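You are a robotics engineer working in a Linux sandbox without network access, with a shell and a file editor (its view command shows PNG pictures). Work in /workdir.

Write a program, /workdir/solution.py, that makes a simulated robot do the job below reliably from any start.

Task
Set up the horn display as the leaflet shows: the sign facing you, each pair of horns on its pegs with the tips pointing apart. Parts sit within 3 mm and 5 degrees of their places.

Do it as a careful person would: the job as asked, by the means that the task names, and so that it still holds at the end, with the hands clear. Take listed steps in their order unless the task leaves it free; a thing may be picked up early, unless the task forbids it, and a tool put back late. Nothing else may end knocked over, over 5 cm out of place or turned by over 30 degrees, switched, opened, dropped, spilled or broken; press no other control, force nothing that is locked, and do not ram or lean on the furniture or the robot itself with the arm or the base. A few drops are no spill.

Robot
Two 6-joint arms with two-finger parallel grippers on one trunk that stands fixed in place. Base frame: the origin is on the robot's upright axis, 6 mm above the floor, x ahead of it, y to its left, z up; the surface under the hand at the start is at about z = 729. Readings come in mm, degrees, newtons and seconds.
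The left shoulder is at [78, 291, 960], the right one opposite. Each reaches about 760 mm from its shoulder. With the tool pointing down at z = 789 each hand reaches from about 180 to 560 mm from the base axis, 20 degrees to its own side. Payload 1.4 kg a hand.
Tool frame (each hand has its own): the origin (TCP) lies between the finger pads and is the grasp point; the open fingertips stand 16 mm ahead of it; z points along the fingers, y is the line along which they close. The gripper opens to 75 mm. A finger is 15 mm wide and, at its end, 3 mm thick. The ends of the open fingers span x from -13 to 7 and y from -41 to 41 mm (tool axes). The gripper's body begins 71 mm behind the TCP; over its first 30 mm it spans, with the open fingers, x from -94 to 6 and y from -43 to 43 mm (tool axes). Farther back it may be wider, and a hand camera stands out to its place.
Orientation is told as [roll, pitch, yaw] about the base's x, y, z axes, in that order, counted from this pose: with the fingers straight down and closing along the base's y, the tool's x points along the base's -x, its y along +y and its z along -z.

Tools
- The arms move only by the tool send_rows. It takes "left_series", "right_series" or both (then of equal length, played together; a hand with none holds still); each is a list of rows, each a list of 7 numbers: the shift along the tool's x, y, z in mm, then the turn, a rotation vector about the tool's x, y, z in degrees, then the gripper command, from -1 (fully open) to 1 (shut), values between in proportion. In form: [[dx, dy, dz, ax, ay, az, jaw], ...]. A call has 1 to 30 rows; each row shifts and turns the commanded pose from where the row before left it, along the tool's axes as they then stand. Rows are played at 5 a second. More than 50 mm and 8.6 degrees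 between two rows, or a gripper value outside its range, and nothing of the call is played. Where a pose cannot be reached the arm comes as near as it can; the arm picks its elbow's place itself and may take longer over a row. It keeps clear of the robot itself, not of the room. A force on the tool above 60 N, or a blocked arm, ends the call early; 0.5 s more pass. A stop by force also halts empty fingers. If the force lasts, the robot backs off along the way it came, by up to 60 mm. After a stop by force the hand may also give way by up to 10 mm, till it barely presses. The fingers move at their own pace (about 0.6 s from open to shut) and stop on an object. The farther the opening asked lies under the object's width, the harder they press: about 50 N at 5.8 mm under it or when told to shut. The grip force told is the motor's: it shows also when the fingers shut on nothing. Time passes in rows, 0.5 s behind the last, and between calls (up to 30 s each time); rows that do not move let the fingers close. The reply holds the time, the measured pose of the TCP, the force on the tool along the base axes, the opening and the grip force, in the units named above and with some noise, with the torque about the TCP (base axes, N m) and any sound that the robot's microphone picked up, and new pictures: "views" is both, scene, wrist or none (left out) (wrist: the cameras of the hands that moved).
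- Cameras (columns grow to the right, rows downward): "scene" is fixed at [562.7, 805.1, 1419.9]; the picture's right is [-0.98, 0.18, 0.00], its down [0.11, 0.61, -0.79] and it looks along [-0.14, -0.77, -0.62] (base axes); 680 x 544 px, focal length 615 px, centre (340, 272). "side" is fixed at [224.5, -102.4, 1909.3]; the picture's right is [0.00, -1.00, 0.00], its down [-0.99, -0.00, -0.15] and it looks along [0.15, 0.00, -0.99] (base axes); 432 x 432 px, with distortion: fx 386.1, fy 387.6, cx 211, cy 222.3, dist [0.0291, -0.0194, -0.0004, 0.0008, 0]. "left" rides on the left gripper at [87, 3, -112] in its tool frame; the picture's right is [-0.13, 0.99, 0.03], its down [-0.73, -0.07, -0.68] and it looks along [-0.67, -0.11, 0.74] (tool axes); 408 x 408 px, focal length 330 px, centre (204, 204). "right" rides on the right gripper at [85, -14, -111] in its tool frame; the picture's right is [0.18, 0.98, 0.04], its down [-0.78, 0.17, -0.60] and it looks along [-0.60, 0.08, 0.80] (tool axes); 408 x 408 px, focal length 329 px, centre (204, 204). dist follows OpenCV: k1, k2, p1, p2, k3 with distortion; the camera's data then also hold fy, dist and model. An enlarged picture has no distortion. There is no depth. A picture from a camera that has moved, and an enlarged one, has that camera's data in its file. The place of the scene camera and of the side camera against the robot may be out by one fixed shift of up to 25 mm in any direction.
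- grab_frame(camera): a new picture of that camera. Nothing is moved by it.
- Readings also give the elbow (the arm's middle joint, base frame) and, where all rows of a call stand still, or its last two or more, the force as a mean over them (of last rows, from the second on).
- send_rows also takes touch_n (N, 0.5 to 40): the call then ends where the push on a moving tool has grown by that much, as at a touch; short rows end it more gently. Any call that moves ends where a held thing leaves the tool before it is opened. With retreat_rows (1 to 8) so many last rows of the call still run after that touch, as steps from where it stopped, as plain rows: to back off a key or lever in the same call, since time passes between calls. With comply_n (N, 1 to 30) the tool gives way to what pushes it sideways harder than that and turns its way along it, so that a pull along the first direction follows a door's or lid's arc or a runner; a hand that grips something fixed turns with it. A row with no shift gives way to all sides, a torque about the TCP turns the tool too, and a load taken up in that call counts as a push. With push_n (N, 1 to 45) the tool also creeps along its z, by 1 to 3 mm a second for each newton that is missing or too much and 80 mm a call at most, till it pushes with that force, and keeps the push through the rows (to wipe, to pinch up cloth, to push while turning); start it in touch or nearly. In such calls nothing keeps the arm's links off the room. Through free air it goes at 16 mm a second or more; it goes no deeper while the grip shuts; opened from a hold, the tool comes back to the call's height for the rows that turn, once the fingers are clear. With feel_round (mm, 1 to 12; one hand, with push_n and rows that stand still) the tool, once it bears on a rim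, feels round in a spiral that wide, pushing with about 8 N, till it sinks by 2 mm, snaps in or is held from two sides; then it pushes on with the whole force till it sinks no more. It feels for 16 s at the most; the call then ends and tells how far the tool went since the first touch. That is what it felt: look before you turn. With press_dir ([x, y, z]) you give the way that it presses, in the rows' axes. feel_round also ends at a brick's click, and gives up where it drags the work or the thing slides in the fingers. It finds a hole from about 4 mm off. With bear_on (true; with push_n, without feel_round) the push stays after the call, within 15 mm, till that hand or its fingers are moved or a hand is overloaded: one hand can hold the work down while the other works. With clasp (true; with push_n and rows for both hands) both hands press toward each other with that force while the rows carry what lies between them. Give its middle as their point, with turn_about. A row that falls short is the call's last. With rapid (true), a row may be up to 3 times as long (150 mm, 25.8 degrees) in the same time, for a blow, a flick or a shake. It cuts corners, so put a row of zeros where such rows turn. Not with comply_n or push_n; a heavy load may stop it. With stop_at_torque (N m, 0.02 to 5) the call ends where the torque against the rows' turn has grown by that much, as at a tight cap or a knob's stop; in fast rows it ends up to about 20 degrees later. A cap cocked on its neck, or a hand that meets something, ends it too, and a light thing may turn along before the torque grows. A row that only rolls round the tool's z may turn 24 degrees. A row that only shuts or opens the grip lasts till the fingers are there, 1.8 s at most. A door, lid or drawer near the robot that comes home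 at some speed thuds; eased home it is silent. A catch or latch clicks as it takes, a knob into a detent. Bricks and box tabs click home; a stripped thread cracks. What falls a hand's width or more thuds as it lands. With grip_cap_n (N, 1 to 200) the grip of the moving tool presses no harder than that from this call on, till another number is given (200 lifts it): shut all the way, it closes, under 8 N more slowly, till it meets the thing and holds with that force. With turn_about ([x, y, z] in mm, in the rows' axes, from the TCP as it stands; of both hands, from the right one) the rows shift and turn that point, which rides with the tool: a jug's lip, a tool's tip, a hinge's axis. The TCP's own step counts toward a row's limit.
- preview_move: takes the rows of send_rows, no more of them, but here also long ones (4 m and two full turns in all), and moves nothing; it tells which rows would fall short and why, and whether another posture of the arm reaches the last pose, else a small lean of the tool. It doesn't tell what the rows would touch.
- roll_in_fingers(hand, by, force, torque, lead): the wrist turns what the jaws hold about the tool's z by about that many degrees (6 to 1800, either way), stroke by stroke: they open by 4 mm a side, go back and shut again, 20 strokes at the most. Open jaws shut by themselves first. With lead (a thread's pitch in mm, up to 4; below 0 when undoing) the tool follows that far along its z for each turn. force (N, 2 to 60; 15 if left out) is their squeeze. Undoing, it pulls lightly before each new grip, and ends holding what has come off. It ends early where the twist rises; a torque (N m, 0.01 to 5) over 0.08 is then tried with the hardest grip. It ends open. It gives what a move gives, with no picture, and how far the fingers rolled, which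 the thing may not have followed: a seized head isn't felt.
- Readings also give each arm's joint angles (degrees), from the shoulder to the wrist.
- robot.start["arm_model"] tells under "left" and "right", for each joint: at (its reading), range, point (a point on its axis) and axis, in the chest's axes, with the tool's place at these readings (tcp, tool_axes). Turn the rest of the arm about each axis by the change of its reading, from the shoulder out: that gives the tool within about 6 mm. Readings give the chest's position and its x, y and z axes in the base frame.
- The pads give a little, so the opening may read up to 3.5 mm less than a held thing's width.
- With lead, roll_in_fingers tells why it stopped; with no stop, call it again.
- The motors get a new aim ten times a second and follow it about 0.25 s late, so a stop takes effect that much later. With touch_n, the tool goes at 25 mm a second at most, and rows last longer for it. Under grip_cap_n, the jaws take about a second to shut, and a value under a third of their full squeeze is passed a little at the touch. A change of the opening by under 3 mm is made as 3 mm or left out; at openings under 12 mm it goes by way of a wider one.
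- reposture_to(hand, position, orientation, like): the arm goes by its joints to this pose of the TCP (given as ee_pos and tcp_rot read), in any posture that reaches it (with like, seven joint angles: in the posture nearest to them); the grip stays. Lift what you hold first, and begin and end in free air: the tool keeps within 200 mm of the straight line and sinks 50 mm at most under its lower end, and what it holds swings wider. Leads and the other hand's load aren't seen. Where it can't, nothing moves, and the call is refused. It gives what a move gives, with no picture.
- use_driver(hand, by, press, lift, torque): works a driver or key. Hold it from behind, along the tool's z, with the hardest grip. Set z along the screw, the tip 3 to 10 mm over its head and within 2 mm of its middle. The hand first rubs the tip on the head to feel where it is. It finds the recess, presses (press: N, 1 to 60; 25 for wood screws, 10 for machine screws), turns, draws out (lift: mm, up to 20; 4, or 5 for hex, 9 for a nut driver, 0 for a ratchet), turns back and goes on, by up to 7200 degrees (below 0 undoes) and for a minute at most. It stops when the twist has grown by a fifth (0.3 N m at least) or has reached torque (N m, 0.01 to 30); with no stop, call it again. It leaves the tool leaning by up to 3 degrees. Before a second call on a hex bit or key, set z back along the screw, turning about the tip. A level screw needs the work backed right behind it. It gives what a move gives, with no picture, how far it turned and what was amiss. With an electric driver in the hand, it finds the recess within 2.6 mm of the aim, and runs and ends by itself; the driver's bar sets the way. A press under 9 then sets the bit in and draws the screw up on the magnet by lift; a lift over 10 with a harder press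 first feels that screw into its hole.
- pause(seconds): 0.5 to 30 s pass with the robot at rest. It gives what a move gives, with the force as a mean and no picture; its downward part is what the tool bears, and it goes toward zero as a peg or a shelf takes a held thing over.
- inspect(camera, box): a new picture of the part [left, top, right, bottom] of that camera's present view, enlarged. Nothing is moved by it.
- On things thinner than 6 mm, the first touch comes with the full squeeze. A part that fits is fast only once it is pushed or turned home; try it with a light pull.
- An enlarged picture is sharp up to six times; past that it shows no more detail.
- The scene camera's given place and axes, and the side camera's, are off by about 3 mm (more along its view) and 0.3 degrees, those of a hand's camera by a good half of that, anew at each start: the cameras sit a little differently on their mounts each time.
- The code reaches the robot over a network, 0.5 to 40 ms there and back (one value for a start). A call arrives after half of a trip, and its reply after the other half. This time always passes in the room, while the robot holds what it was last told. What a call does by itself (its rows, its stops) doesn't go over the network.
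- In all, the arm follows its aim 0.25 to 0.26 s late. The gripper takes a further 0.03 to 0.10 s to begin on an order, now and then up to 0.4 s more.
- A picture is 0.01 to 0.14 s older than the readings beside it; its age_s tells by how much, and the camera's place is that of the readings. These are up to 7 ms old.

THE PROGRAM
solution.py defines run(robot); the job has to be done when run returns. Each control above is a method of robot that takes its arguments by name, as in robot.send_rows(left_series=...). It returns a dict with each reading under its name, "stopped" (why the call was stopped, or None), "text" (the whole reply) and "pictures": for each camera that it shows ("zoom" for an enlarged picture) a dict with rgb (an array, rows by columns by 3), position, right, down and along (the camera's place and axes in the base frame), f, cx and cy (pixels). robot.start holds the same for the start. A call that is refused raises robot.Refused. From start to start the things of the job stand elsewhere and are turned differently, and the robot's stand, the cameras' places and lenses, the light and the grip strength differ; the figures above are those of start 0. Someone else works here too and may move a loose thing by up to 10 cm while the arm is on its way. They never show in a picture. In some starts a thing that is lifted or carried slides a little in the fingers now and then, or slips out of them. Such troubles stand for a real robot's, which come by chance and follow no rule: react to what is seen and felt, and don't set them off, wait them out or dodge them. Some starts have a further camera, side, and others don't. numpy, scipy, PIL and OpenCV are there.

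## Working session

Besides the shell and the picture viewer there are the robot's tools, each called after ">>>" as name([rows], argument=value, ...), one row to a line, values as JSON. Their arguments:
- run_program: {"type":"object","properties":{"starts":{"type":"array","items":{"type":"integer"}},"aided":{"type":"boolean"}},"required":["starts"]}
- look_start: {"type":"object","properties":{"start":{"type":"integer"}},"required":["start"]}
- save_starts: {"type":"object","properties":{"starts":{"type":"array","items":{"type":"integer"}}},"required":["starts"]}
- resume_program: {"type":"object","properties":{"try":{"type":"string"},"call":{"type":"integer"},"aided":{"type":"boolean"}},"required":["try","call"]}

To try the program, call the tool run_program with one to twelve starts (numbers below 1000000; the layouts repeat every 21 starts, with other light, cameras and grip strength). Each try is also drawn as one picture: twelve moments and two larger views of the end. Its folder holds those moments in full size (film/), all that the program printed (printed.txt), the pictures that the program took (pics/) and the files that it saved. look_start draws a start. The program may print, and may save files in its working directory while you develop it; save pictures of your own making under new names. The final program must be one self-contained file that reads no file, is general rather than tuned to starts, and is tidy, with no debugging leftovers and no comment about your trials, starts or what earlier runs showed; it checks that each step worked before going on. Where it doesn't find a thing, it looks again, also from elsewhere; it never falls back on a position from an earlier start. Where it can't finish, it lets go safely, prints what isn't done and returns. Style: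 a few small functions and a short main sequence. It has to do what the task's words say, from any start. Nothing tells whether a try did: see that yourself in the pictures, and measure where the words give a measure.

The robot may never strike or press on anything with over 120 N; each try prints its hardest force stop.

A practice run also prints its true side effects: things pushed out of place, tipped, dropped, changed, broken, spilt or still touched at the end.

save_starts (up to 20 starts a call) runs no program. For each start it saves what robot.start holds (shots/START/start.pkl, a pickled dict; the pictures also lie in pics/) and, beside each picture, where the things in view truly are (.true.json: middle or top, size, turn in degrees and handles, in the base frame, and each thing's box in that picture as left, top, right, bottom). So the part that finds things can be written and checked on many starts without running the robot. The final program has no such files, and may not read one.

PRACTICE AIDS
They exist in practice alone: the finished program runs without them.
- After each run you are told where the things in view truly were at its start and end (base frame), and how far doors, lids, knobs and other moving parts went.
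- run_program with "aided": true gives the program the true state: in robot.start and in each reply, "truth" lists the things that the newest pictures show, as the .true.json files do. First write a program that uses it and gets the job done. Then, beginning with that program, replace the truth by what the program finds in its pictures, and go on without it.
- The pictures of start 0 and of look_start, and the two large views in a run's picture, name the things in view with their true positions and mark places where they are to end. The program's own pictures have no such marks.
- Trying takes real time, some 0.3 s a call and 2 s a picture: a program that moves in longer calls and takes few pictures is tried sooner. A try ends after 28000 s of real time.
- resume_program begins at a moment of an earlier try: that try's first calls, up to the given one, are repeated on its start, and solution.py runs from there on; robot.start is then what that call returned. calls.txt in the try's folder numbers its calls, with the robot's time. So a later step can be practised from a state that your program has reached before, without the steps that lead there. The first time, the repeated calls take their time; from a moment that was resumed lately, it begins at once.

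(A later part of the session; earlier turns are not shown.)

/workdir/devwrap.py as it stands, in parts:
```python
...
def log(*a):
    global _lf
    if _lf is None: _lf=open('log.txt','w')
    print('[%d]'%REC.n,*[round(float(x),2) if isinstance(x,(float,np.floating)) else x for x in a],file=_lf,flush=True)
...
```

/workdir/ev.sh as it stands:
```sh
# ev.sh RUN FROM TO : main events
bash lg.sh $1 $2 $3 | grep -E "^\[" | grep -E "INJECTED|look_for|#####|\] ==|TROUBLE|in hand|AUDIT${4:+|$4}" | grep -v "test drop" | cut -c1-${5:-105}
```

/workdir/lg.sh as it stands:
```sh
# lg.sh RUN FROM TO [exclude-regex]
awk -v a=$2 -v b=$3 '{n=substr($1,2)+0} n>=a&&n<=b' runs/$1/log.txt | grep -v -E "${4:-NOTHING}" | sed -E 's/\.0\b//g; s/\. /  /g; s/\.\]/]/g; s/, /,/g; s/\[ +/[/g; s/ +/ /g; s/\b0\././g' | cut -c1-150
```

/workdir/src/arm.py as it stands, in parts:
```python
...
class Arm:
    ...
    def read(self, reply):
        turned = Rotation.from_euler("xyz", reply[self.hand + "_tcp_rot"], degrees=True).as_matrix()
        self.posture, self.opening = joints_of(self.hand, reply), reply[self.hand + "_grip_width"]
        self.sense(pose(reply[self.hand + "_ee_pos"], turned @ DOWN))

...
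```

>>> run_program(starts=[138,141,144,146,149,152,154,155,156,158,161,168], aided=false)

```text
start 138: the program ran to its end; ended at 3463 s after 2778 calls; force stops 0; side effects: none; picture: runs/032_start138/film.png
truly, at the start (base frame, mm): stepped side middle [547.0, 109.0, 824.0], turned 77.0 degrees; peg shelf middle [356.0, 124.0, 762.0], turned 77.0 degrees; stepped side middle [459.0, -267.0, 824.0], turned 77.0 degrees; peg shelf middle [281.0, -195.0, 762.0], turned 77.0 degrees; stall sign middle [373.0, -49.0, 780.0], turned 77.0 degrees; black stall horn middle [425.0, 335.0, 777.0], turned 58.0 degrees; black stall horn middle [604.0, -402.0, 745.0], turned 70.0 degrees; gold stall horn middle [540.0, 352.0, 766.0], turned 0.0 degrees; gold stall horn middle [267.0, -522.0, 745.0], turned -85.0 degrees; blue stall horn middle [400.0, -376.0, 777.0], turned 42.0 degrees; blue stall horn middle [441.0, 140.0, 777.0], turned -92.0 degrees; green stall horn middle [663.0, 234.0, 777.0], turned -101.0 degrees; green stall horn middle [218.0, -370.0, 777.0], turned -59.0 degrees; white stall horn middle [446.0, -505.0, 766.0], turned 164.0 degrees; white stall horn middle [246.0, -461.0, 766.0], turned 123.0 degrees; red stall horn middle [552.0, 157.0, 777.0], turned -176.0 degrees
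truly, at the end (base frame, mm): stepped side middle [486.0, -198.0, 828.0], turned -102.0 degrees; peg shelf middle [473.0, -65.0, 808.0], turned 78.0 degrees; stepped side middle [539.0, 50.0, 828.0], turned -102.0 degrees; peg shelf middle [525.0, -76.0, 852.0], turned 78.0 degrees; stall sign middle [564.0, -84.0, 911.0], turned -102.0 degrees; black stall horn middle [543.0, 11.0, 883.0], turned -10.0 degrees; black stall horn middle [531.0, -46.0, 883.0], turned 166.0 degrees; gold stall horn middle [507.0, -163.0, 883.0], turned 170.0 degrees; gold stall horn middle [518.0, -106.0, 883.0], turned -10.0 degrees; blue stall horn middle [479.0, -35.0, 839.0], turned 168.0 degrees; blue stall horn middle [491.0, 21.0, 839.0], turned -14.0 degrees; green stall horn middle [466.0, -96.0, 839.0], turned -15.0 degrees; green stall horn middle [454.0, -152.0, 839.0], turned 170.0 degrees; white stall horn middle [426.0, -24.0, 796.0], turned 168.0 degrees; white stall horn middle [404.0, 81.0, 755.0], turned 160.0 degrees; red stall horn middle [401.0, -140.0, 796.0], turned 169.0 degrees
At the right side: the side is stuck.
At the left white horn: something is in the way to the horn.
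At the left white horn: the right arm was stopped (stopped in row 9 (right hand): the held thing left the tool; the commanded pose is now the measured one).
At the left white horn: something is in the way of the right hand.
At the left white horn: something is in the way of the right hand.
At the left white horn: something is in the way of the right hand.
At the left white horn: something is in the way of the right hand.
At the left white horn: something is in the way of the left hand.
At the left white horn: something is in the way of the left hand.
At the left white horn: the horn has slid in the fingers.
At the left red horn: the left arm was stopped (stopped in row 14 (left hand): the held thing left the tool; the commanded pose is now the measured one).
Not found: 1 of the horn parts.
Not found: 1 of the horn parts.
Not done: left white horn.
calls 2778 real 4593 cpu 509 MB 371

start 141: the program ran to its end; ended at 1431 s after 1291 calls; force stops 0; side effects: none; picture: runs/032_start141/film.png
truly, at the start (base frame, mm): stepped side middle [488.0, 250.0, 832.0], turned 94.0 degrees; peg shelf middle [304.0, 208.0, 771.0], turned 94.0 degrees; stepped side middle [514.0, -131.0, 832.0], turned 94.0 degrees; peg shelf middle [326.0, -115.0, 771.0], turned 94.0 degrees; stall sign middle [370.0, 50.0, 789.0], turned 94.0 degrees; black stall horn middle [575.0, -196.0, 786.0], turned 174.0 degrees; black stall horn middle [417.0, -237.0, 786.0], turned -142.0 degrees; blue stall horn middle [302.0, -426.0, 754.0], turned -83.0 degrees; blue stall horn middle [466.0, -316.0, 786.0], turned -17.0 degrees; red stall horn middle [490.0, 385.0, 786.0], turned -56.0 degrees; red stall horn middle [528.0, 478.0, 775.0], turned -112.0 degrees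; green stall horn middle [557.0, 340.0, 786.0], turned -32.0 degrees; green stall horn middle [268.0, 398.0, 786.0], turned 115.0 degrees; white stall horn middle [630.0, -223.0, 775.0], turned 175.0 degrees; white stall horn middle [515.0, -317.0, 786.0], turned 43.0 degrees; gold stall horn middle [427.0, 432.0, 786.0], turned -10.0 degrees
truly, at the end (base frame, mm): stepped side middle [527.0, -65.0, 837.0], turned -86.0 degrees; peg shelf middle [531.0, 61.0, 860.0], turned 94.0 degrees; stepped side middle [510.0, 186.0, 837.0], turned -86.0 degrees; peg shelf middle [477.0, 58.0, 817.0], turned 94.0 degrees; stall sign middle [571.0, 63.0, 919.0], turned -86.0 degrees; black stall horn middle [529.0, 91.0, 891.0], turned -178.0 degrees; black stall horn middle [525.0, 148.0, 891.0], turned 4.0 degrees; blue stall horn middle [537.0, -27.0, 891.0], turned -177.0 degrees; blue stall horn middle [533.0, 31.0, 891.0], turned 1.0 degrees; red stall horn middle [471.0, 145.0, 848.0], turned 3.0 degrees; red stall horn middle [475.0, 88.0, 848.0], turned -178.0 degrees; green stall horn middle [483.0, -30.0, 848.0], turned -175.0 degrees; green stall horn middle [479.0, 28.0, 848.0], turned 3.0 degrees; white stall horn middle [423.0, 84.0, 805.0], turned -179.0 degrees; white stall horn middle [419.0, 142.0, 805.0], turned 3.0 degrees; gold stall horn middle [427.0, 23.0, 805.0], turned 3.0 degrees
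At the right white horn: the horn has slid in the fingers.
The display is set up.
calls 1291 real 2266 cpu 241 MB 376

start 144: the program ran to its end; ended at 1881 s after 1657 calls; force stops 0; side effects: none; picture: runs/032_start144/film.png
truly, at the start (base frame, mm): stepped side middle [518.0, 206.0, 827.0], turned 93.0 degrees; peg shelf middle [329.0, 187.0, 766.0], turned 92.0 degrees; stepped side middle [531.0, -159.0, 827.0], turned 92.0 degrees; peg shelf middle [328.0, -138.0, 766.0], turned 92.0 degrees; stall sign middle [391.0, 27.0, 784.0], turned 92.0 degrees; black stall horn middle [408.0, 324.0, 780.0], turned -107.0 degrees; black stall horn middle [513.0, -243.0, 780.0], turned 38.0 degrees; gold stall horn middle [335.0, 405.0, 780.0], turned -39.0 degrees; gold stall horn middle [419.0, -367.0, 780.0], turned -170.0 degrees; blue stall horn middle [565.0, 405.0, 780.0], turned 17.0 degrees; blue stall horn middle [439.0, -313.0, 780.0], turned -84.0 degrees; green stall horn middle [571.0, 302.0, 780.0], turned 63.0 degrees; green stall horn middle [517.0, 406.0, 780.0], turned 51.0 degrees; white stall horn middle [399.0, -169.0, 780.0], turned 73.0 degrees; white stall horn middle [548.0, -354.0, 780.0], turned -3.0 degrees; red stall horn middle [608.0, -236.0, 780.0], turned -3.0 degrees
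truly, at the end (base frame, mm): stepped side middle [535.0, 159.0, 832.0], turned -88.0 degrees; peg shelf middle [552.0, 33.0, 855.0], turned 92.0 degrees; stepped side middle [545.0, -94.0, 832.0], turned -88.0 degrees; peg shelf middle [499.0, 31.0, 811.0], turned 92.0 degrees; stall sign middle [593.0, 35.0, 914.0], turned -88.0 degrees; black stall horn middle [548.0, 120.0, 886.0], turned 1.0 degrees; black stall horn middle [550.0, 63.0, 886.0], turned -177.0 degrees; gold stall horn middle [553.0, 2.0, 886.0], turned 3.0 degrees; gold stall horn middle [556.0, -56.0, 886.0], turned -177.0 degrees; blue stall horn middle [498.0, 62.0, 843.0], turned -179.0 degrees; blue stall horn middle [496.0, 119.0, 843.0], turned 2.0 degrees; green stall horn middle [503.0, -57.0, 843.0], turned -177.0 degrees; green stall horn middle [500.0, 0.0, 843.0], turned 5.0 degrees; white stall horn middle [445.0, 59.0, 800.0], turned -176.0 degrees; white stall horn middle [442.0, 117.0, 800.0], turned 2.0 degrees; red stall horn middle [447.0, -2.0, 800.0], turned 4.0 degrees
The display is set up.
calls 1657 real 2714 cpu 268 MB 377

start 146: the program ran to its end; ended at 1555 s after 1353 calls; force stops 0; side effects: none; picture: runs/032_start146/film.png
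truly, at the start (base frame, mm): stepped side middle [541.0, 181.0, 812.0], turned 85.0 degrees; peg shelf middle [363.0, 161.0, 753.0], turned 81.0 degrees; stepped side middle [550.0, -168.0, 813.0], turned -89.0 degrees; peg shelf middle [352.0, -150.0, 753.0], turned 89.0 degrees; stall sign middle [418.0, 17.0, 771.0], turned 91.0 degrees; black stall horn middle [503.0, -310.0, 767.0], turned 129.0 degrees; black stall horn middle [663.0, -317.0, 757.0], turned 137.0 degrees; gold stall horn middle [509.0, 359.0, 767.0], turned -42.0 degrees; gold stall horn middle [574.0, -263.0, 767.0], turned -151.0 degrees; red stall horn middle [437.0, -176.0, 767.0], turned -36.0 degrees; red stall horn middle [564.0, 434.0, 757.0], turned 95.0 degrees; green stall horn middle [375.0, 368.0, 767.0], turned -7.0 degrees; green stall horn middle [658.0, 292.0, 757.0], turned -125.0 degrees; white stall horn middle [379.0, -353.0, 767.0], turned -61.0 degrees; white stall horn middle [500.0, -409.0, 757.0], turned -178.0 degrees; blue stall horn middle [587.0, 253.0, 767.0], turned 127.0 degrees
truly, at the end (base frame, mm): stepped side middle [563.0, 141.0, 817.0], turned -90.0 degrees; peg shelf middle [576.0, 19.0, 839.0], turned 91.0 degrees; stepped side middle [565.0, -104.0, 817.0], turned -90.0 degrees; peg shelf middle [524.0, 18.0, 797.0], turned 91.0 degrees; stall sign middle [615.0, 18.0, 897.0], turned -89.0 degrees; black stall horn middle [576.0, 48.0, 870.0], turned -179.0 degrees; black stall horn middle [575.0, 104.0, 870.0], turned 0.0 degrees; gold stall horn middle [577.0, -11.0, 870.0], turned 1.0 degrees; gold stall horn middle [577.0, -67.0, 870.0], turned -179.0 degrees; red stall horn middle [524.0, 49.0, 828.0], turned -180.0 degrees; red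 stall horn middle [523.0, 104.0, 828.0], turned 1.0 degrees; green stall horn middle [524.0, -11.0, 828.0], turned 0.0 degrees; green stall horn middle [525.0, -67.0, 828.0], turned -179.0 degrees; white stall horn middle [471.0, 102.0, 786.0], turned -3.0 degrees; white stall horn middle [472.0, 47.0, 786.0], turned -180.0 degrees; blue stall horn middle [473.0, -68.0, 786.0], turned -180.0 degrees
The display is set up.
calls 1353 real 2500 cpu 246 MB 219

start 149: the program ran to its end; ended at 1392 s after 1220 calls; force stops 0; side effects: none; picture: runs/032_start149/film.png
truly, at the start (base frame, mm): stepped side middle [506.0, 3.0, 823.0], turned 84.0 degrees; peg shelf middle [320.0, -6.0, 763.0], turned 84.0 degrees; stepped side middle [457.0, -386.0, 823.0], turned 87.0 degrees; peg shelf middle [288.0, -323.0, 763.0], turned -96.0 degrees; stall sign middle [358.0, -170.0, 781.0], turned 84.0 degrees; black stall horn middle [339.0, -444.0, 777.0], turned -34.0 degrees; black stall horn middle [399.0, -434.0, 777.0], turned -108.0 degrees; red stall horn middle [377.0, -602.0, 767.0], turned 113.0 degrees; red stall horn middle [412.0, 249.0, 767.0], turned -92.0 degrees; blue stall horn middle [329.0, 185.0, 777.0], turned -119.0 degrees; blue stall horn middle [391.0, 6.0, 777.0], turned -117.0 degrees; green stall horn middle [557.0, 127.0, 777.0], turned 3.0 degrees; green stall horn middle [528.0, -519.0, 777.0], turned -106.0 degrees; white stall horn middle [363.0, -511.0, 777.0], turned -140.0 degrees; white stall horn middle [456.0, 116.0, 777.0], turned -164.0 degrees; gold stall horn middle [549.0, 188.0, 777.0], turned -160.0 degrees
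truly, at the end (base frame, mm): stepped side middle [491.0, -307.0, 827.0], turned -95.0 degrees; peg shelf middle [464.0, -181.0, 808.0], turned 84.0 degrees; stepped side middle [516.0, -62.0, 827.0], turned -95.0 degrees; peg shelf middle [516.0, -186.0, 850.0], turned 84.0 degrees; stall sign middle [555.0, -189.0, 908.0], turned -96.0 degrees; black stall horn middle [518.0, -156.0, 880.0], turned 173.0 degrees; black stall horn middle [525.0, -100.0, 880.0], turned -7.0 degrees; red stall horn middle [513.0, -216.0, 880.0], turned -5.0 degrees; red stall horn middle [507.0, -272.0, 880.0], turned 174.0 degrees; blue stall horn middle [468.0, -151.0, 838.0], turned 175.0 degrees; blue stall horn middle [473.0, -95.0, 838.0], turned -5.0 degrees; green stall horn middle [461.0, -211.0, 838.0], turned -10.0 degrees; green stall horn middle [455.0, -266.0, 838.0], turned 173.0 degrees; white stall horn middle [420.0, -89.0, 796.0], turned -8.0 degrees; white stall horn middle [415.0, -145.0, 796.0], turned 174.0 degrees; gold stall horn middle [403.0, -261.0, 796.0], turned 177.0 degrees
At the right gold horn: there is no room for the arm.
The display is set up.
calls 1220 real 2136 cpu 231 MB 234

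start 152: the program ran to its end; ended at 1444 s after 1212 calls; force stops 0; side effects: none; picture: runs/032_start152/film.png
truly, at the start (base frame, mm): stepped side middle [508.0, -9.0, 823.0], turned 80.0 degrees; peg shelf middle [318.0, -4.0, 762.0], turned 80.0 degrees; stepped side middle [420.0, -408.0, 823.0], turned 88.0 degrees; peg shelf middle [260.0, -323.0, 762.0], turned 80.0 degrees; stall sign middle [344.0, -173.0, 780.0], turned 80.0 degrees; black stall horn middle [374.0, 171.0, 777.0], turned 18.0 degrees; black stall horn middle [445.0, -621.0, 767.0], turned -34.0 degrees; red stall horn middle [494.0, -542.0, 777.0], turned 59.0 degrees; red stall horn middle [212.0, -528.0, 777.0], turned 130.0 degrees; blue stall horn middle [365.0, -577.0, 777.0], turned -16.0 degrees; blue stall horn middle [398.0, 37.0, 777.0], turned -26.0 degrees; green stall horn middle [317.0, -345.0, 777.0], turned -164.0 degrees; green stall horn middle [601.0, 285.0, 745.0], turned 83.0 degrees; white stall horn middle [519.0, 179.0, 777.0], turned 169.0 degrees; white stall horn middle [430.0, 190.0, 777.0], turned 84.0 degrees; gold stall horn middle [305.0, -447.0, 777.0], turned -88.0 degrees
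truly, at the end (base frame, mm): stepped side middle [468.0, -324.0, 828.0], turned -100.0 degrees; peg shelf middle [451.0, -193.0, 808.0], turned 80.0 degrees; stepped side middle [513.0, -76.0, 828.0], turned -100.0 degrees; peg shelf middle [503.0, -202.0, 851.0], turned -100.0 degrees; stall sign middle [542.0, -209.0, 910.0], turned -100.0 degrees; black stall horn middle [519.0, -115.0, 882.0], turned -11.0 degrees; black stall horn middle [508.0, -171.0, 882.0], turned 169.0 degrees; red stall horn middle [497.0, -231.0, 882.0], turned -9.0 degrees; red stall horn middle [487.0, -288.0, 882.0], turned 170.0 degrees; blue stall horn middle [467.0, -107.0, 839.0], turned -11.0 degrees; blue stall horn middle [457.0, -163.0, 839.0], turned 171.0 degrees; green stall horn middle [435.0, -280.0, 839.0], turned 167.0 degrees; green stall horn middle [446.0, -224.0, 839.0], turned -10.0 degrees; white stall horn middle [404.0, -153.0, 796.0], turned 169.0 degrees; white stall horn middle [414.0, -97.0, 796.0], turned -10.0 degrees; gold stall horn middle [383.0, -270.0, 796.0], turned 168.0 degrees
At the left blue horn: the horn is not where it should be.
At the left blue horn: the horn has slid in the fingers.
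The display is set up.
calls 1212 real 2223 cpu 234 MB 375

start 154: the program ran to its end; ended at 1679 s after 1443 calls; force stops 0; side effects: none; picture: runs/032_start154/film.png
truly, at the start (base frame, mm): stepped side middle [481.0, 327.0, 830.0], turned 101.0 degrees; peg shelf middle [288.0, 263.0, 768.0], turned 104.0 degrees; stepped side middle [554.0, -50.0, 830.0], turned -79.0 degrees; peg shelf middle [355.0, -65.0, 768.0], turned 104.0 degrees; stall sign middle [387.0, 113.0, 787.0], turned 101.0 degrees; black stall horn middle [559.0, 399.0, 783.0], turned -56.0 degrees; black stall horn middle [655.0, -121.0, 783.0], turned -22.0 degrees; gold stall horn middle [368.0, 416.0, 783.0], turned -27.0 degrees; gold stall horn middle [539.0, -106.0, 783.0], turned -109.0 degrees; red stall horn middle [356.0, 482.0, 783.0], turned 172.0 degrees; red stall horn middle [273.0, 440.0, 783.0], turned -21.0 degrees; green stall horn middle [450.0, 504.0, 783.0], turned -145.0 degrees; green stall horn middle [353.0, 286.0, 783.0], turned 105.0 degrees; white stall horn middle [674.0, -274.0, 773.0], turned 167.0 degrees; white stall horn middle [485.0, -296.0, 773.0], turned 110.0 degrees; blue stall horn middle [640.0, -184.0, 783.0], turned 106.0 degrees
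truly, at the end (base frame, mm): stepped side middle [558.0, 17.0, 835.0], turned -79.0 degrees; peg shelf middle [546.0, 143.0, 858.0], turned 101.0 degrees; stepped side middle [510.0, 266.0, 835.0], turned -79.0 degrees; peg shelf middle [494.0, 134.0, 815.0], turned 101.0 degrees; stall sign middle [586.0, 151.0, 917.0], turned -79.0 degrees; black stall horn middle [529.0, 230.0, 889.0], turned 12.0 degrees; black stall horn middle [540.0, 174.0, 889.0], turned -169.0 degrees; gold stall horn middle [552.0, 113.0, 889.0], turned 10.0 degrees; gold stall horn middle [563.0, 56.0, 889.0], turned -168.0 degrees; red stall horn middle [488.0, 164.0, 846.0], turned -168.0 degrees; red stall horn middle [477.0, 221.0, 846.0], turned 12.0 degrees; green stall horn middle [511.0, 48.0, 846.0], turned -167.0 degrees; green stall horn middle [500.0, 104.0, 846.0], turned 12.0 degrees; white stall horn middle [436.0, 154.0, 803.0], turned -168.0 degrees; white stall horn middle [425.0, 211.0, 803.0], turned 9.0 degrees; blue stall horn middle [458.0, 37.0, 803.0], turned -167.0 degrees
At the lower shelf: the left arm was stopped (stopped in row 5 (left hand): the held thing left the tool; the commanded pose is now the measured one).
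The display is set up.
calls 1443 real 2595 cpu 314 MB 749

start 155: the program ran to its end; ended at 1464 s after 1273 calls; force stops 0; side effects: none; picture: runs/032_start155/film.png
truly, at the start (base frame, mm): stepped side middle [478.0, -38.0, 827.0], turned 78.0 degrees; peg shelf middle [287.0, -26.0, 765.0], turned 78.0 degrees; stepped side middle [395.0, -414.0, 827.0], turned 78.0 degrees; peg shelf middle [216.0, -345.0, 765.0], turned 78.0 degrees; stall sign middle [306.0, -197.0, 784.0], turned 78.0 degrees; black stall horn middle [443.0, 98.0, 780.0], turned -88.0 degrees; black stall horn middle [401.0, -657.0, 770.0], turned 103.0 degrees; gold stall horn middle [320.0, 295.0, 748.0], turned -107.0 degrees; gold stall horn middle [228.0, -568.0, 780.0], turned -57.0 degrees; red stall horn middle [584.0, 134.0, 780.0], turned -173.0 degrees; red stall horn middle [546.0, 57.0, 780.0], turned -157.0 degrees; green stall horn middle [167.0, -520.0, 780.0], turned -137.0 degrees; green stall horn middle [447.0, 272.0, 748.0], turned 149.0 degrees; white stall horn middle [395.0, -574.0, 780.0], turned 26.0 degrees; white stall horn middle [396.0, -451.0, 780.0], turned -140.0 degrees; blue stall horn middle [341.0, -646.0, 770.0], turned 156.0 degrees
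truly, at the end (base frame, mm): stepped side middle [426.0, -354.0, 832.0], turned -103.0 degrees; peg shelf middle [413.0, -220.0, 811.0], turned 78.0 degrees; stepped side middle [481.0, -106.0, 832.0], turned -103.0 degrees; peg shelf middle [466.0, -232.0, 855.0], turned -102.0 degrees; stall sign middle [505.0, -241.0, 914.0], turned -102.0 degrees; black stall horn middle [485.0, -146.0, 886.0], turned -12.0 degrees; black stall horn middle [472.0, -202.0, 886.0], turned 167.0 degrees; gold stall horn middle [459.0, -263.0, 886.0], turned -12.0 degrees; gold stall horn middle [446.0, -319.0, 886.0], turned 167.0 degrees; red stall horn middle [432.0, -134.0, 843.0], turned -12.0 degrees; red stall horn middle [419.0, -190.0, 843.0], turned 166.0 degrees; green stall horn middle [394.0, -307.0, 843.0], turned 167.0 degrees; green stall horn middle [406.0, -250.0, 843.0], turned -13.0 degrees; white stall horn middle [379.0, -123.0, 799.0], turned -12.0 degrees; white stall horn middle [368.0, -179.0, 799.0], turned 166.0 degrees; blue stall horn middle [342.0, -296.0, 799.0], turned 168.0 degrees
At the left gold horn: the left arm was stopped (stopped in row 14 (left hand): the held thing left the tool; the commanded pose is now the measured one).
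The display is set up.
calls 1273 real 2273 cpu 264 MB 369

start 156: the program ran to its end; ended at 1661 s after 1430 calls; force stops 0; side effects: none; picture: runs/032_start156/film.png
truly, at the start (base frame, mm): stepped side middle [522.0, 214.0, 826.0], turned 86.0 degrees; peg shelf middle [324.0, 200.0, 762.0], turned 86.0 degrees; stepped side middle [491.0, -183.0, 826.0], turned 86.0 degrees; peg shelf middle [298.0, -138.0, 762.0], turned 86.0 degrees; stall sign middle [369.0, 27.0, 781.0], turned 86.0 degrees; black stall horn middle [542.0, 404.0, 778.0], turned -150.0 degrees; black stall horn middle [465.0, -380.0, 778.0], turned 39.0 degrees; red stall horn middle [542.0, -280.0, 778.0], turned 142.0 degrees; red stall horn middle [384.0, 395.0, 778.0], turned 68.0 degrees; blue stall horn middle [583.0, 369.0, 778.0], turned -75.0 degrees; blue stall horn middle [467.0, 290.0, 778.0], turned 8.0 degrees; green stall horn middle [337.0, -382.0, 778.0], turned 52.0 degrees; green stall horn middle [412.0, 264.0, 778.0], turned -123.0 degrees; white stall horn middle [446.0, -318.0, 778.0], turned 49.0 degrees; white stall horn middle [582.0, -499.0, 744.0], turned -81.0 degrees; gold stall horn middle [457.0, 418.0, 778.0], turned -68.0 degrees
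truly, at the end (base frame, mm): stepped side middle [514.0, -117.0, 831.0], turned -94.0 degrees; peg shelf middle [537.0, 14.0, 855.0], turned 86.0 degrees; stepped side middle [534.0, 145.0, 831.0], turned -95.0 degrees; peg shelf middle [481.0, 18.0, 810.0], turned 86.0 degrees; stall sign middle [579.0, 10.0, 917.0], turned -94.0 degrees; black stall horn middle [540.0, 45.0, 887.0], turned 177.0 degrees; black stall horn middle [544.0, 105.0, 887.0], turned -4.0 degrees; red stall horn middle [531.0, -78.0, 887.0], turned 176.0 degrees; red stall horn middle [535.0, -18.0, 887.0], turned -3.0 degrees; blue stall horn middle [488.0, 109.0, 843.0], turned -5.0 degrees; blue stall horn middle [483.0, 49.0, 843.0], turned 176.0 degrees; green stall horn middle [478.0, -14.0, 843.0], turned -4.0 degrees; green stall horn middle [474.0, -74.0, 843.0], turned 176.0 degrees; white stall horn middle [434.0, 114.0, 798.0], turned -4.0 degrees; white stall horn middle [429.0, 54.0, 798.0], turned 176.0 degrees; gold stall horn middle [419.0, -70.0, 798.0], turned 179.0 degrees
The display is set up.
calls 1430 real 2575 cpu 235 MB 377

start 158: the program ran to its end; ended at 1614 s after 1459 calls; force stops 0; side effects: none; picture: runs/032_start158/film.png
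truly, at the start (base frame, mm): stepped side middle [554.0, 44.0, 830.0], turned 80.0 degrees; peg shelf middle [361.0, 50.0, 768.0], turned 81.0 degrees; stepped side middle [485.0, -339.0, 830.0], turned 80.0 degrees; peg shelf middle [287.0, -283.0, 768.0], turned 83.0 degrees; stall sign middle [387.0, -123.0, 786.0], turned 80.0 degrees; black stall horn middle [504.0, -538.0, 783.0], turned -171.0 degrees; black stall horn middle [512.0, 200.0, 783.0], turned -85.0 degrees; red stall horn middle [547.0, -439.0, 783.0], turned 166.0 degrees; red stall horn middle [352.0, -316.0, 783.0], turned 160.0 degrees; blue stall horn middle [592.0, 222.0, 783.0], turned -44.0 degrees; blue stall horn middle [636.0, 105.0, 783.0], turned -18.0 degrees; green stall horn middle [764.0, 174.0, 750.0], turned 179.0 degrees; green stall horn middle [602.0, 277.0, 772.0], turned -52.0 degrees; white stall horn middle [426.0, -566.0, 772.0], turned 179.0 degrees; white stall horn middle [338.0, -397.0, 783.0], turned 10.0 degrees; gold stall horn middle [424.0, 226.0, 783.0], turned -53.0 degrees
truly, at the end (base frame, mm): stepped side middle [560.0, -24.0, 835.0], turned -100.0 degrees; peg shelf middle [496.0, -143.0, 815.0], turned 80.0 degrees; stepped side middle [514.0, -277.0, 835.0], turned -100.0 degrees; peg shelf middle [549.0, -152.0, 858.0], turned 80.0 degrees; stall sign middle [590.0, -160.0, 919.0], turned -100.0 degrees; black stall horn middle [555.0, -121.0, 890.0], turned 171.0 degrees; black stall horn middle [565.0, -64.0, 890.0], turned -10.0 degrees; red stall horn middle [534.0, -240.0, 890.0], turned 170.0 degrees; red stall horn middle [544.0, -183.0, 890.0], turned -10.0 degrees; blue stall horn middle [512.0, -55.0, 846.0], turned -11.0 degrees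; blue stall horn middle [502.0, -112.0, 846.0], turned 171.0 degrees; green stall horn middle [491.0, -174.0, 846.0], turned -14.0 degrees; green stall horn middle [480.0, -232.0, 846.0], turned 172.0 degrees; white stall horn middle [448.0, -102.0, 802.0], turned 170.0 degrees; white stall horn middle [458.0, -46.0, 802.0], turned -11.0 degrees; gold stall horn middle [437.0, -164.0, 802.0], turned -10.0 degrees
The display is set up.
calls 1459 real 2435 cpu 245 MB 376

start 161: the program ran to its end; ended at 1681 s after 1508 calls; force stops 0; side effects: none; picture: runs/032_start161/film.png
truly, at the start (base frame, mm): stepped side middle [550.0, 169.0, 823.0], turned 90.0 degrees; peg shelf middle [345.0, 155.0, 759.0], turned 93.0 degrees; stepped side middle [568.0, -199.0, 823.0], turned 92.0 degrees; peg shelf middle [357.0, -168.0, 759.0], turned 98.0 degrees; stall sign middle [422.0, -5.0, 778.0], turned 92.0 degrees; black stall horn middle [716.0, 404.0, 741.0], turned 151.0 degrees; black stall horn middle [346.0, 374.0, 774.0], turned -41.0 degrees; gold stall horn middle [387.0, -385.0, 774.0], turned -87.0 degrees; gold stall horn middle [497.0, -407.0, 774.0], turned 64.0 degrees; red stall horn middle [561.0, 253.0, 774.0], turned 171.0 degrees; red stall horn middle [484.0, 390.0, 774.0], turned 72.0 degrees; green stall horn middle [521.0, -361.0, 774.0], turned -140.0 degrees; green stall horn middle [588.0, -313.0, 774.0], turned 134.0 degrees; white stall horn middle [612.0, 361.0, 774.0], turned -75.0 degrees; white stall horn middle [452.0, -238.0, 774.0], turned 84.0 degrees; blue stall horn middle [757.0, -426.0, 741.0], turned 17.0 degrees
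truly, at the end (base frame, mm): stepped side middle [573.0, 131.0, 828.0], turned -88.0 degrees; peg shelf middle [535.0, -2.0, 807.0], turned 92.0 degrees; stepped side middle [583.0, -131.0, 828.0], turned -88.0 degrees; peg shelf middle [590.0, 0.0, 852.0], turned 92.0 degrees; stall sign middle [633.0, 1.0, 913.0], turned -88.0 degrees; black stall horn middle [589.0, 32.0, 884.0], turned -177.0 degrees; black stall horn middle [587.0, 91.0, 884.0], turned 2.0 degrees; gold stall horn middle [594.0, -91.0, 884.0], turned -179.0 degrees; gold stall horn middle [591.0, -32.0, 884.0], turned 5.0 degrees; red stall horn middle [534.0, 29.0, 839.0], turned -177.0 degrees; red stall horn middle [532.0, 90.0, 839.0], turned 0.0 degrees; green stall horn middle [537.0, -34.0, 839.0], turned 0.0 degrees; green stall horn middle [539.0, -94.0, 839.0], turned -179.0 degrees; white stall horn middle [476.0, 89.0, 794.0], turned 2.0 degrees; white stall horn middle [479.0, 29.0, 794.0], turned -180.0 degrees; blue stall horn middle [481.0, -35.0, 794.0], turned 3.0 degrees
The display is set up.
calls 1508 real 2610 cpu 267 MB 369

start 168: the program ran to its end; ended at 1852 s after 1616 calls; force stops 0; side effects: none; picture: runs/032_start168/film.png
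truly, at the start (base frame, mm): stepped side middle [581.0, 57.0, 823.0], turned 83.0 degrees; peg shelf middle [382.0, 53.0, 759.0], turned -97.0 degrees; stepped side middle [529.0, -338.0, 823.0], turned 83.0 degrees; peg shelf middle [338.0, -283.0, 759.0], turned 83.0 degrees; stall sign middle [418.0, -123.0, 778.0], turned 83.0 degrees; black stall horn middle [613.0, 270.0, 774.0], turned 154.0 degrees; black stall horn middle [479.0, 203.0, 774.0], turned -156.0 degrees; red stall horn middle [625.0, 124.0, 774.0], turned -162.0 degrees; red stall horn middle [467.0, -536.0, 774.0], turned -13.0 degrees; gold stall horn middle [525.0, 366.0, 740.0], turned 81.0 degrees; gold stall horn middle [571.0, 123.0, 774.0], turned -146.0 degrees; green stall horn middle [532.0, -513.0, 774.0], turned 92.0 degrees; green stall horn middle [415.0, -316.0, 774.0], turned -17.0 degrees; white stall horn middle [358.0, -515.0, 774.0], turned 61.0 degrees; white stall horn middle [656.0, -575.0, 741.0], turned 109.0 degrees; blue stall horn middle [678.0, 232.0, 774.0], turned 124.0 degrees
truly, at the end (base frame, mm): stepped side middle [591.0, -12.0, 827.0], turned -97.0 degrees; peg shelf middle [532.0, -137.0, 807.0], turned -97.0 degrees; stepped side middle [557.0, -273.0, 827.0], turned -97.0 degrees; peg shelf middle [586.0, -145.0, 851.0], turned 82.0 degrees; stall sign middle [628.0, -149.0, 913.0], turned -97.0 degrees; black stall horn middle [599.0, -54.0, 884.0], turned -10.0 degrees; black stall horn middle [591.0, -113.0, 884.0], turned 173.0 degrees; red stall horn middle [582.0, -177.0, 884.0], turned -8.0 degrees; red stall horn middle [574.0, -236.0, 884.0], turned 173.0 degrees; gold stall horn middle [537.0, -105.0, 839.0], turned 175.0 degrees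; gold stall horn middle [544.0, -46.0, 839.0], turned -9.0 degrees; green stall horn middle [520.0, -227.0, 839.0], turned 173.0 degrees; green stall horn middle [528.0, -168.0, 839.0], turned -9.0 degrees; white stall horn middle [487.0, -39.0, 794.0], turned -6.0 degrees; white stall horn middle [479.0, -98.0, 794.0], turned 172.0 degrees; blue stall horn middle [471.0, -161.0, 794.0], turned -8.0 degrees
The display is set up.
calls 1616 real 2832 cpu 265 MB 375
```

```bash
cd /workdir && cp -r src src_032 && cat ev.sh && grep -n -E '#####|TROUBLE|look_for|cand |examined' runs/032_start138/log.txt | cut -c1-150 | awk 'NR>38' | head -90
```

```text
cat: ev.sh: No such file or directory
```

View /workdir/runs/032_start138/film.png

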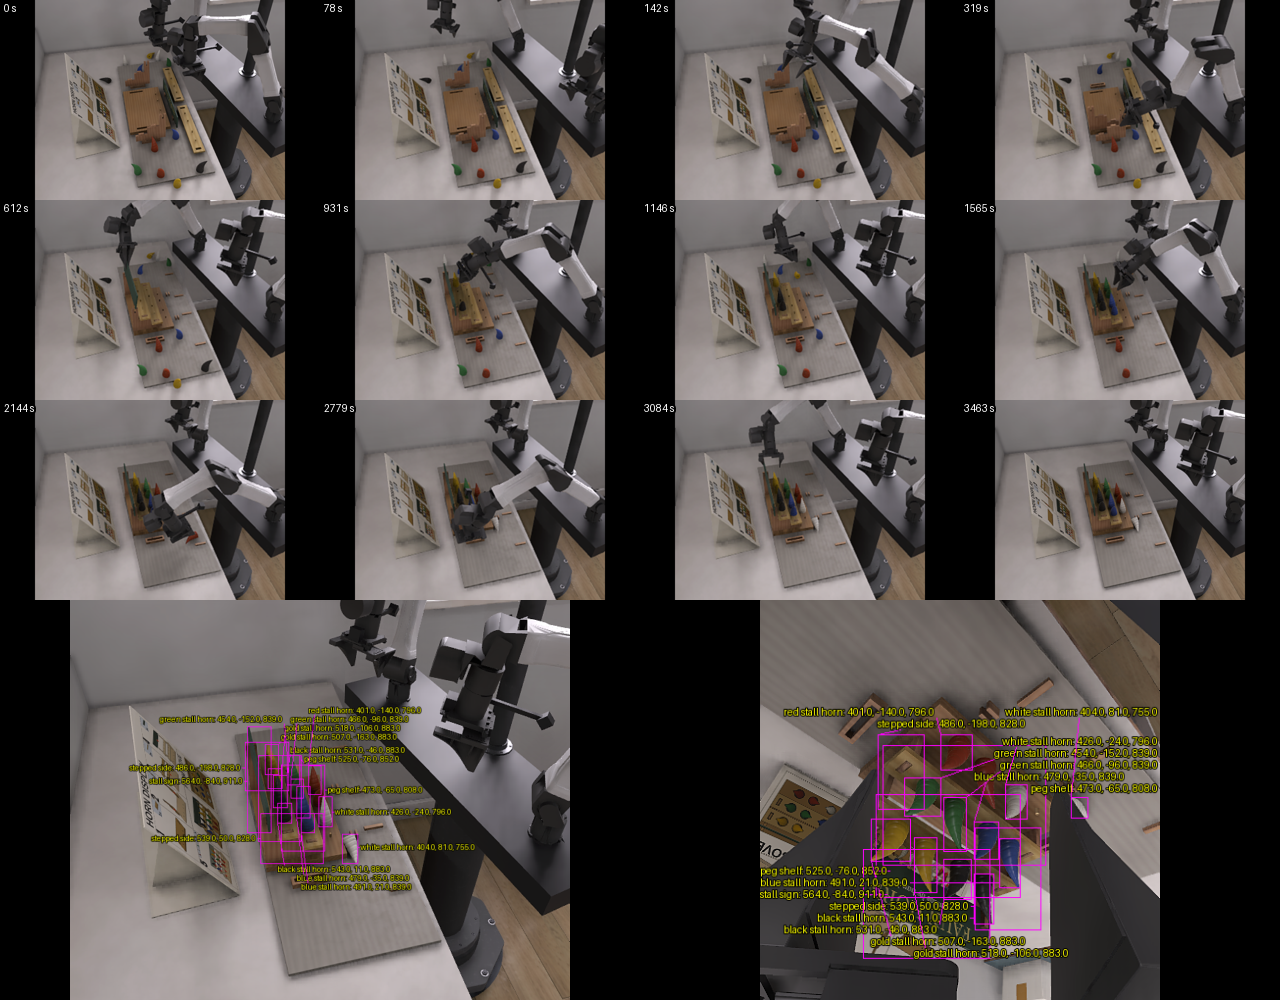

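```bash
cd /workdir && ls *.sh *.py | tr '\n' ' '; echo; grep -E '#####|TROUBLE|look_for|cand |examined|== ' runs/032_start138/log.txt | cut -c1-130 | awk '/left white horn/{f=1} f' | head -75
```

```text
bench.py build.sh cal.py cases.py dev.py devwrap.py dm.py dr.py exp1.py exp10.py exp11.py exp12.py exp13.py exp2.py exp3.py exp4.py exp5.py exp6.py exp7.py exp8.py exp9.py explib.py held.py lag.py lg.sh lint.py looks.py mont.py p6.sh recs.py rr.py selfdata.py snap.py solution.py stiff.py sub.py t1.py t2.py t20.py t21.py t3.py t30.py t31.py t32.py t33.py t34.py t35.py t36.py t4.py t5.py t6.py t7.py t8.py t9.py tr.py truth.py 
[1465] ##### left white horn 1575.8
[1465] == mount 2.21 right horn white [ 1.7  1.3 24.8] [-1.6 -1.9 -9.7] [0. 0. 0.]
[1507] == mount 0.21 right horn white [-0.  -0.2 23.1] [-1.5 -2.1 -9.7] [0. 0. 0.]
[1513] TROUBLE something is in the way to the horn
[1528] look_for 110 0.47 [ 107.4 -112.5   10.   -69.3   74.5   80.2] white black
[1528] == mount 4.05 right horn white [-0.1  0.5 37.8] [ 5.4 -0.8 -8.4] [0. 0. 0.]
[1545] TROUBLE the right arm was stopped (stopped in row 9 (right hand): the held thing left the tool; the commanded pose is now t
[1559] look_for 110 0.78 [ 51.2 -31.4 -50.8   3.4  -7.7 -30.1] white white
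[1559] == mount 4.18 right horn white [ 1.1  0.  25. ] [ -0.8   0.  -10. ] [0. 0. 0.]
[1586] TROUBLE something is in the way of the right hand
[1594] == mount 4.75 right horn white [ 0.3 -1.8 25.2] [ -0.5   0.3 -10. ] [0. 0. 0.]
[1607] TROUBLE something is in the way of the right hand
[1615] == mount 6.61 right horn white [ 0.2 -1.9 25.4] [ -0.5   0.3 -10. ] [0. 0. 0.]
[1628] TROUBLE something is in the way of the right hand
[1636] == mount 7.06 right horn white [ 0.2 -2.  25.5] [ -0.5   0.3 -10. ] [0. 0. 0.]
[1649] TROUBLE something is in the way of the right hand
[1657] == set down 3.16 right horn white [ 0.1 -2.1 25.5] [ -0.4   0.3 -10. ] [-0. -0.  0.]
[1677] look_for 20 0.78 [ 6.6 -3.8 -1.6 -0.   0.1 -4.1] white white
[1677] == mount 2.09 left horn white [ 0.2  5.2 29.4] [ 2.2 -7.4 -6.4] [0. 0. 0.]
[1707] TROUBLE something is in the way of the left hand
[1715] == mount 1.18 left horn white [ 0.6  5.4 27.3] [ 2.2 -7.4 -6.3] [0. 0. 0.]
[1730] TROUBLE something is in the way of the left hand
[1739] == mount 2.03 left horn white [ 0.4  5.6 26.9] [ 2.4 -7.7 -5.9] [0. 0. 0.]
[1740] TROUBLE the horn has slid in the fingers
[1749] == set down 4.48 left horn white [-0.2  6.  26. ] [ 3.2 -8.5 -4.3] [11.2  4.2  0. ]
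[1767] look_for 20 0.71 [ 7.1 -3.7  0.6 -0.   0.   5.4] white white
[1768] ##### right red horn 1928.6
[1768] == mount 1.9 left horn red [-2.1 -4.2 22.9] [ 3.8  6.  -7. ] [0. 0. 0.]
[1813] ##### right white horn 1997.6
[1813] == set down 4.27 left horn white [-3.1  2.3 23.5] [ 5.2 -3.3 -7.9] [0. 0. 0.]
[1848] look_for 20 0.79 [ 1.8 -1.   0.1 -0.   0.  -2.2] white white
[1848] == mount 1.7 left horn white [-2.1 -4.2 22.9] [ 3.8  6.  -7. ] [0. 0. 0.]
[1891] ##### left red horn 2093.4
[1891] == mount 2.73 left horn red [ 1.3  5.5 29.2] [ 0.6 -7.9 -6.1] [0. 0. 0.]
[1908] TROUBLE the left arm was stopped (stopped in row 14 (left hand): the held thing left the tool; the commanded pose is now th
[1923] look_for 110 0.67 [ 42.9 -17.7 -20.1  47.9  26.1  -4. ] red red
[1923] == set down 15.01 left horn red [-2.2 10.2 12.4] [ 2.  -9.3 -3.1] [20.5  4.4  0. ]
[1963] look_for 20 0.75 [ 1.5  0.1  0.2 -0.  -0.1 -5.6] red red
[1963] == mount 2.34 left horn red [-1.2  4.8 22.8] [ 2.5 -6.8 -6.9] [0. 0. 0.]
[2076] ##### right green horn 2323.2
[2076] == mount 1.5 left horn green [-0.4 -5.9 21.6] [ 1.4  8.5 -5.1] [0. 0. 0.]
[2101] ##### left white horn 2356.7
[2151] cand horn 0.59 [ 672.4 -335.5  749.4]
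[2157]   examined 0.59
[2157] cand horn 0.42 [398.3  58.9 784.8]
[2164]   examined 0.41
[2164] cand horn 0.41 [627.3  85.4 757.3]
[2170]   examined 0.35
[2170] cand horn 0.39 [ 450.5 -257.9  756.5]
[2177]   examined 0.43
[2227] cand horn 0.65 [ 673.2 -334.5  748.4]
[2234]   examined 0.51
[2234] cand horn 0.41 [627.8  85.7 755.9]
[2241]   examined 0.34
[2241] cand horn 0.4 [501.7 123.  783.2]
[2248]   examined 0.43
[2248] cand horn 0.37 [ 519.2 -449.6  755.7]
[2255]   examined 0.36
[2307] cand horn 0.66 [ 672.9 -335.   749.2]
[2314]   examined 0.55
[2314] cand horn 0.44 [ 188.1 -382.9  757. ]
[2321]   examined 0.4
[2321] cand horn 0.44 [ 248.7 -294.5  759.7]
[2328]   examined 0.39
[2328] cand horn 0.41 [627.8  85.7 755.9]
[2335]   examined 0.34
[2416] ##### left gold horn 2886.2
[2416] == mount 1.58 left horn gold [ 0.8  6.4 20.8] [-0.3 -9.1 -4.1] [0. 0. 0.]
[2440] ##### left green horn 2918.6
[2440] == mount 1.57 left horn green [ 2.1  6.3 20.7] [-2.2 -8.9 -3.9] [0. 0. 0.]
[2463] ##### left white horn 2949.6
[2513] cand horn 0.67 [ 663.3 -334.7  753.4]
[2519]   examined 0.55
[2519] cand horn 0.46 [380.9 376.4 748.7]
[2526]   examined 0.36
```

```bash
cd /workdir; grep -E 'CHECK' runs/032_start149/log.txt | cut -c1-110 | grep green; grep -E 'CHECK' runs/032_start158/log.txt | cut -c1-110 | grep green; for r in 149 158; do awk '/##### left green/{f=1;next} /#####/{f=0} f' runs/032_start$r/log.txt | grep -E 'AUDIT|==| off|meas' | cut -c1-190 | tail -5; done; cat snap.py; cat dm.py; ls runs/032_start149 | grep -v state
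```

```text
[1218] CHECK right green horn 0.78 [-0.1  0.3  0.3  0.   0.  -2.4]
[1218] CHECK left green horn 0.79 [ 0.   0.2 -0.1 -0.   0.  -3.1]
[1457] CHECK right green horn 0.83 [ 0.9  0.5  0.3 -0.   0.   0.8]
[1457] CHECK left green horn 0.78 [-0.3 -0.3 -0.2 -0.   0.  -2.7]
[952] == mount -0.19 right horn green [-1.2  2.  27.5] [ 4.3 -6.8 -6. ] [0. 0. 0.]
[955] meas horn [1.46] [[0.83, 73.0]] seat [ 0.1 -0.1  0.  -0.  -0.   0.1] piv [-0.6 -0.3 -1. ]
[958] meas horn [1.48] [[0.84, 73.0]] seat [ 0.  -0.  -0.   0.  -0.   0.1] piv [ 1.1 -1.3  0.5]
[970] meas horn [1.48, 1.45] [[0.84, 184.0], [0.8, 97.0]] seat [-0.1  0.3 -0.2 -0.   0.  -2.3] piv [0.4 0.7 0.2]
[970]   AUDIT 0.8 [-0.1  0.3 -0.2 -0.   0.  -2.3]
[1161]   off [ 3.5 -1.7 13.4  0.4 -0.1  0.3]
[1166] meas horn [1.46, 1.43, 1.38] [[0.82, 127.0], [0.73, 135.0]] seat [ 0.  -0.   0.1 -0.1 -0.1  0. ] piv [ 0.3 -0.2  0.4]
[1166]   off [ 0.2 -0.   7.5 -0.4 -0.1 -0.1]
[1179] meas horn [1.46, 1.47] [[0.83, 173.0], [0.77, 204.0]] seat [-0.4 -0.5 -0.4  0.6 -0.1 -0.6] piv [-2.5  1.6 -0.2]
[1179]   AUDIT 0.79 [-0.4 -0.5 -0.4  0.6 -0.1 -0.6]
# snap.py RUN N : replays a try up to call N and stores the cell in tmp/snap_RUN_N.pkl ; snap(RUN,N) loads it with today's code
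from looks import *
def snap(run,n):
    it=calls(run);last=next(it);tr=last.get('truth')
    class Rb: start=last
    for i,(name,k,r) in enumerate(it,1):
        if i>n: break
        if 'left_ee_pos' in r: last=r
        tr=r.get('truth') or tr
    cell,d=load_state(Rb,f'/workdir/tmp/snap_{run}_{n}.pkl');cell.mishaps=d['mishaps']
    for a in cell.arms: a.read(last)
    return cell,d,tr
if __name__=='__main__' and sys.argv[1:]:
    run,n=sys.argv[1],int(sys.argv[2])
    G=replay(run,n,patch='show=lambda *a:0\n'+'def dump2'+open('/workdir/devwrap.py').read().split('def dump_state')[1].split('def load_state')[0],quiet=True)
    c=G['cell'];G['dump2'](c,f'/workdir/tmp/snap_{run}_{n}.pkl',colours=G['DEV']['colours'],mishaps=c.mishaps);print('ok',G['REC'].n)
# dm.py DIR n n n.. : pack debug pictures into tmp/m.png
import cv2,numpy as np,sys,os
d=sys.argv[1];d='tmp/dbg' if d=='-' else f'runs/{d}/dbg'
if os.path.exists('tmp/m.png'): os.remove('tmp/m.png')
tiles=[]
for n in sys.argv[2:]:
    im=cv2.imread(d+'/%04d.jpg'%int(n))
    for y in range(0,im.shape[0],408):
        for x in range(0,im.shape[1],408):
            t=im[y:y+408,x:x+408].copy()
            if t.mean()>3: cv2.putText(t,n,(3,16),0,.55,(0,0,255),2);tiles.append(t)
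k=3 if len(tiles)<10 and len(tiles) not in(4,7,8) else 4;k=min(k,len(tiles));tiles+=[tiles[0]*0]*(-len(tiles)%k)
im=np.vstack([np.hstack(tiles[i:i+k]) for i in range(0,len(tiles),k)])
if k==4: im=cv2.resize(im,None,fx=.8,fy=.8,interpolation=cv2.INTER_AREA)
cv2.imwrite('tmp/m.png',im)
calls.txt
dbg
film
film.png
log.txt
pics
printed.txt
rec.pkl
solution.py
```

```bash
cd /workdir && cat > yaws.py <<'EOF'
import re,numpy as np
D='''138: (486,-198),(539,50): black -10,166; gold 170,-10; blue 168,-14; green -15,170; white 168; red 169
141: (527,-65),(510,186): black -178,4; blue -177,1; red 3,-178; green -175,3; white -179,3; gold 3
144: (545,-94),(535,159): black 1,-177; gold 3,-177; blue -179,2; green -177,5; white -176,2; red 4
146: (565,-104),(563,141): black -179,0; gold 1,-179; red -180,1; green 0,-179; white -3,-180; blue -180
149: (491,-307),(516,-62): black 173,-7; red -5,174; blue 175,-5; green -10,173; white -8,174; gold 177
152: (468,-324),(513,-76): black -11,169; red -9,170; blue -11,171; green 167,-10; white 169,-10; gold 168
154: (558,17),(510,266): black 12,-169; gold 10,-168; red -168,12; green -167,12; white -168,9; blue -167
155: (426,-354),(481,-106): black -12,167; gold -12,167; red -12,166; green 167,-13; white -12,166; blue 168
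156: (514,-117),(534,145): black 177,-4; red 176,-3; blue -5,176; green -4,176; white -4,176; gold 179
158: (514,-277),(560,-24): black 171,-10; red 170,-10; blue -11,171; green -14,172; white 170,-11; gold -10
161: (583,-131),(573,131): black -177,2; gold -179,5; red -177,0; green 0,-179; white 2,-180; blue 3
168: (557,-273),(591,-12): black -10,173; red -8,173; gold 175,-9; green 173,-9; white -6,172; blue -8'''
E=[];F=[]
for l in D.split('\n'):
    s,sd,hs=l.split(': ');a,b=map(np.array,eval(sd));h=np.degrees(np.arctan2(*(b-a)[::-1]))-90
    L=open(f'runs/032_start{s}/log.txt').read();chk={(m[0],m[1]):float(m[2].split()[-1]) for m in re.findall(r'CHECK (\w+) (\w+) horn \S+ \[(.*?)\]',L)}
    aud={}
    for sec in L.split('#####')[1:]:
        m=re.findall(r'AUDIT \S+ \[(.*?)\]',sec)
        if m: aud[tuple(sec.split()[:2])]=float(m[-1].split()[-1])
    o=[]
    for k,c in enumerate(hs.split('; ')):
        c,ys=c.split()
        for y in map(int,ys.split(',')):
            e=(y-h+180)%360-180;side='left' if abs(e)<90 else 'right';e=(e+90)%180-90
            E.append((e,chk[side,c],aud[side,c],k//2,side=='left'))
            if abs(e)>2.4 or abs(e-chk[side,c])>1.4: o.append('%s %s %.1f/%.1f/%.1f'%(side[0],c,e,chk[side,c],aud[side,c]))
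    print(s,'; '.join(o))
E=np.array(E);print(len(E),'true sd',E[:,0].std(),'check err',(E[:,1]-E[:,0]).std(),(E[:,1]-E[:,0]).mean(),'audit err',(E[:,2]-E[:,0]).std(),'both',(E[:,1:3].mean(1)-E[:,0]).std(),'slope',np.polyfit(E[:,1],E[:,0],1))
EOF
python yaws.py; grep -c -E '== mount -' runs/032_start*/log.txt | cut -d: -f2 | tr '\n' ' '; grep -c AUDIT runs/032_start*/log.txt | cut -d: -f2 | tr '\n' ' '
```

```text
138 l blue -1.9/0.1/0.7; l green -2.9/-0.5/-1.7; r green 2.1/0.4/0.2; r red 1.1/-0.6/0.3
141 l blue -2.9/-2.6/-1.9; r white -2.9/-2.3/-2.2
144 l gold 0.7/-0.9/-0.3; l green 2.7/2.3/1.8; r white 1.7/0.3/0.5; l red 1.7/0.1/-1.5
146 l gold 0.5/-3.2/0.2; r green 0.5/-1.2/0.0; l white -3.5/-2.3/-1.7; r blue -0.5/-1.9/0.4
149 r black -1.2/0.8/1.0; l green -4.2/-3.1/-2.3; r gold 2.8/2.8/0.8
152 r green -2.7/-2.0/-1.5
154 r green 2.1/0.3/0.8; r white 1.1/-1.5/-0.6
155 r gold -0.5/-2.3/-1.2
156 r gold 3.4/0.7/2.0
158 l black 0.3/-1.3/0.2; l green -3.7/-2.7/-0.6; r green 2.3/0.8/1.1
161 l gold 2.8/0.1/-0.1; l green -2.2/-0.4/-0.8
168 l black -2.6/-3.0/-1.7; r gold 2.4/1.1/1.5; l gold -1.6/0.8/0.2; l green -1.6/0.4/-0.2
131 true sd 1.419092074525117 check err 1.0618709417865206 -0.22047241313953572 audit err 1.1223535895630519 both 0.9890494175993032 slope [0.76485274 0.15549279]
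2 0 2 1 4 1 0 1 3 4 1 1 25 18 23 19 23 20 19 20 23 22 20 19 
```

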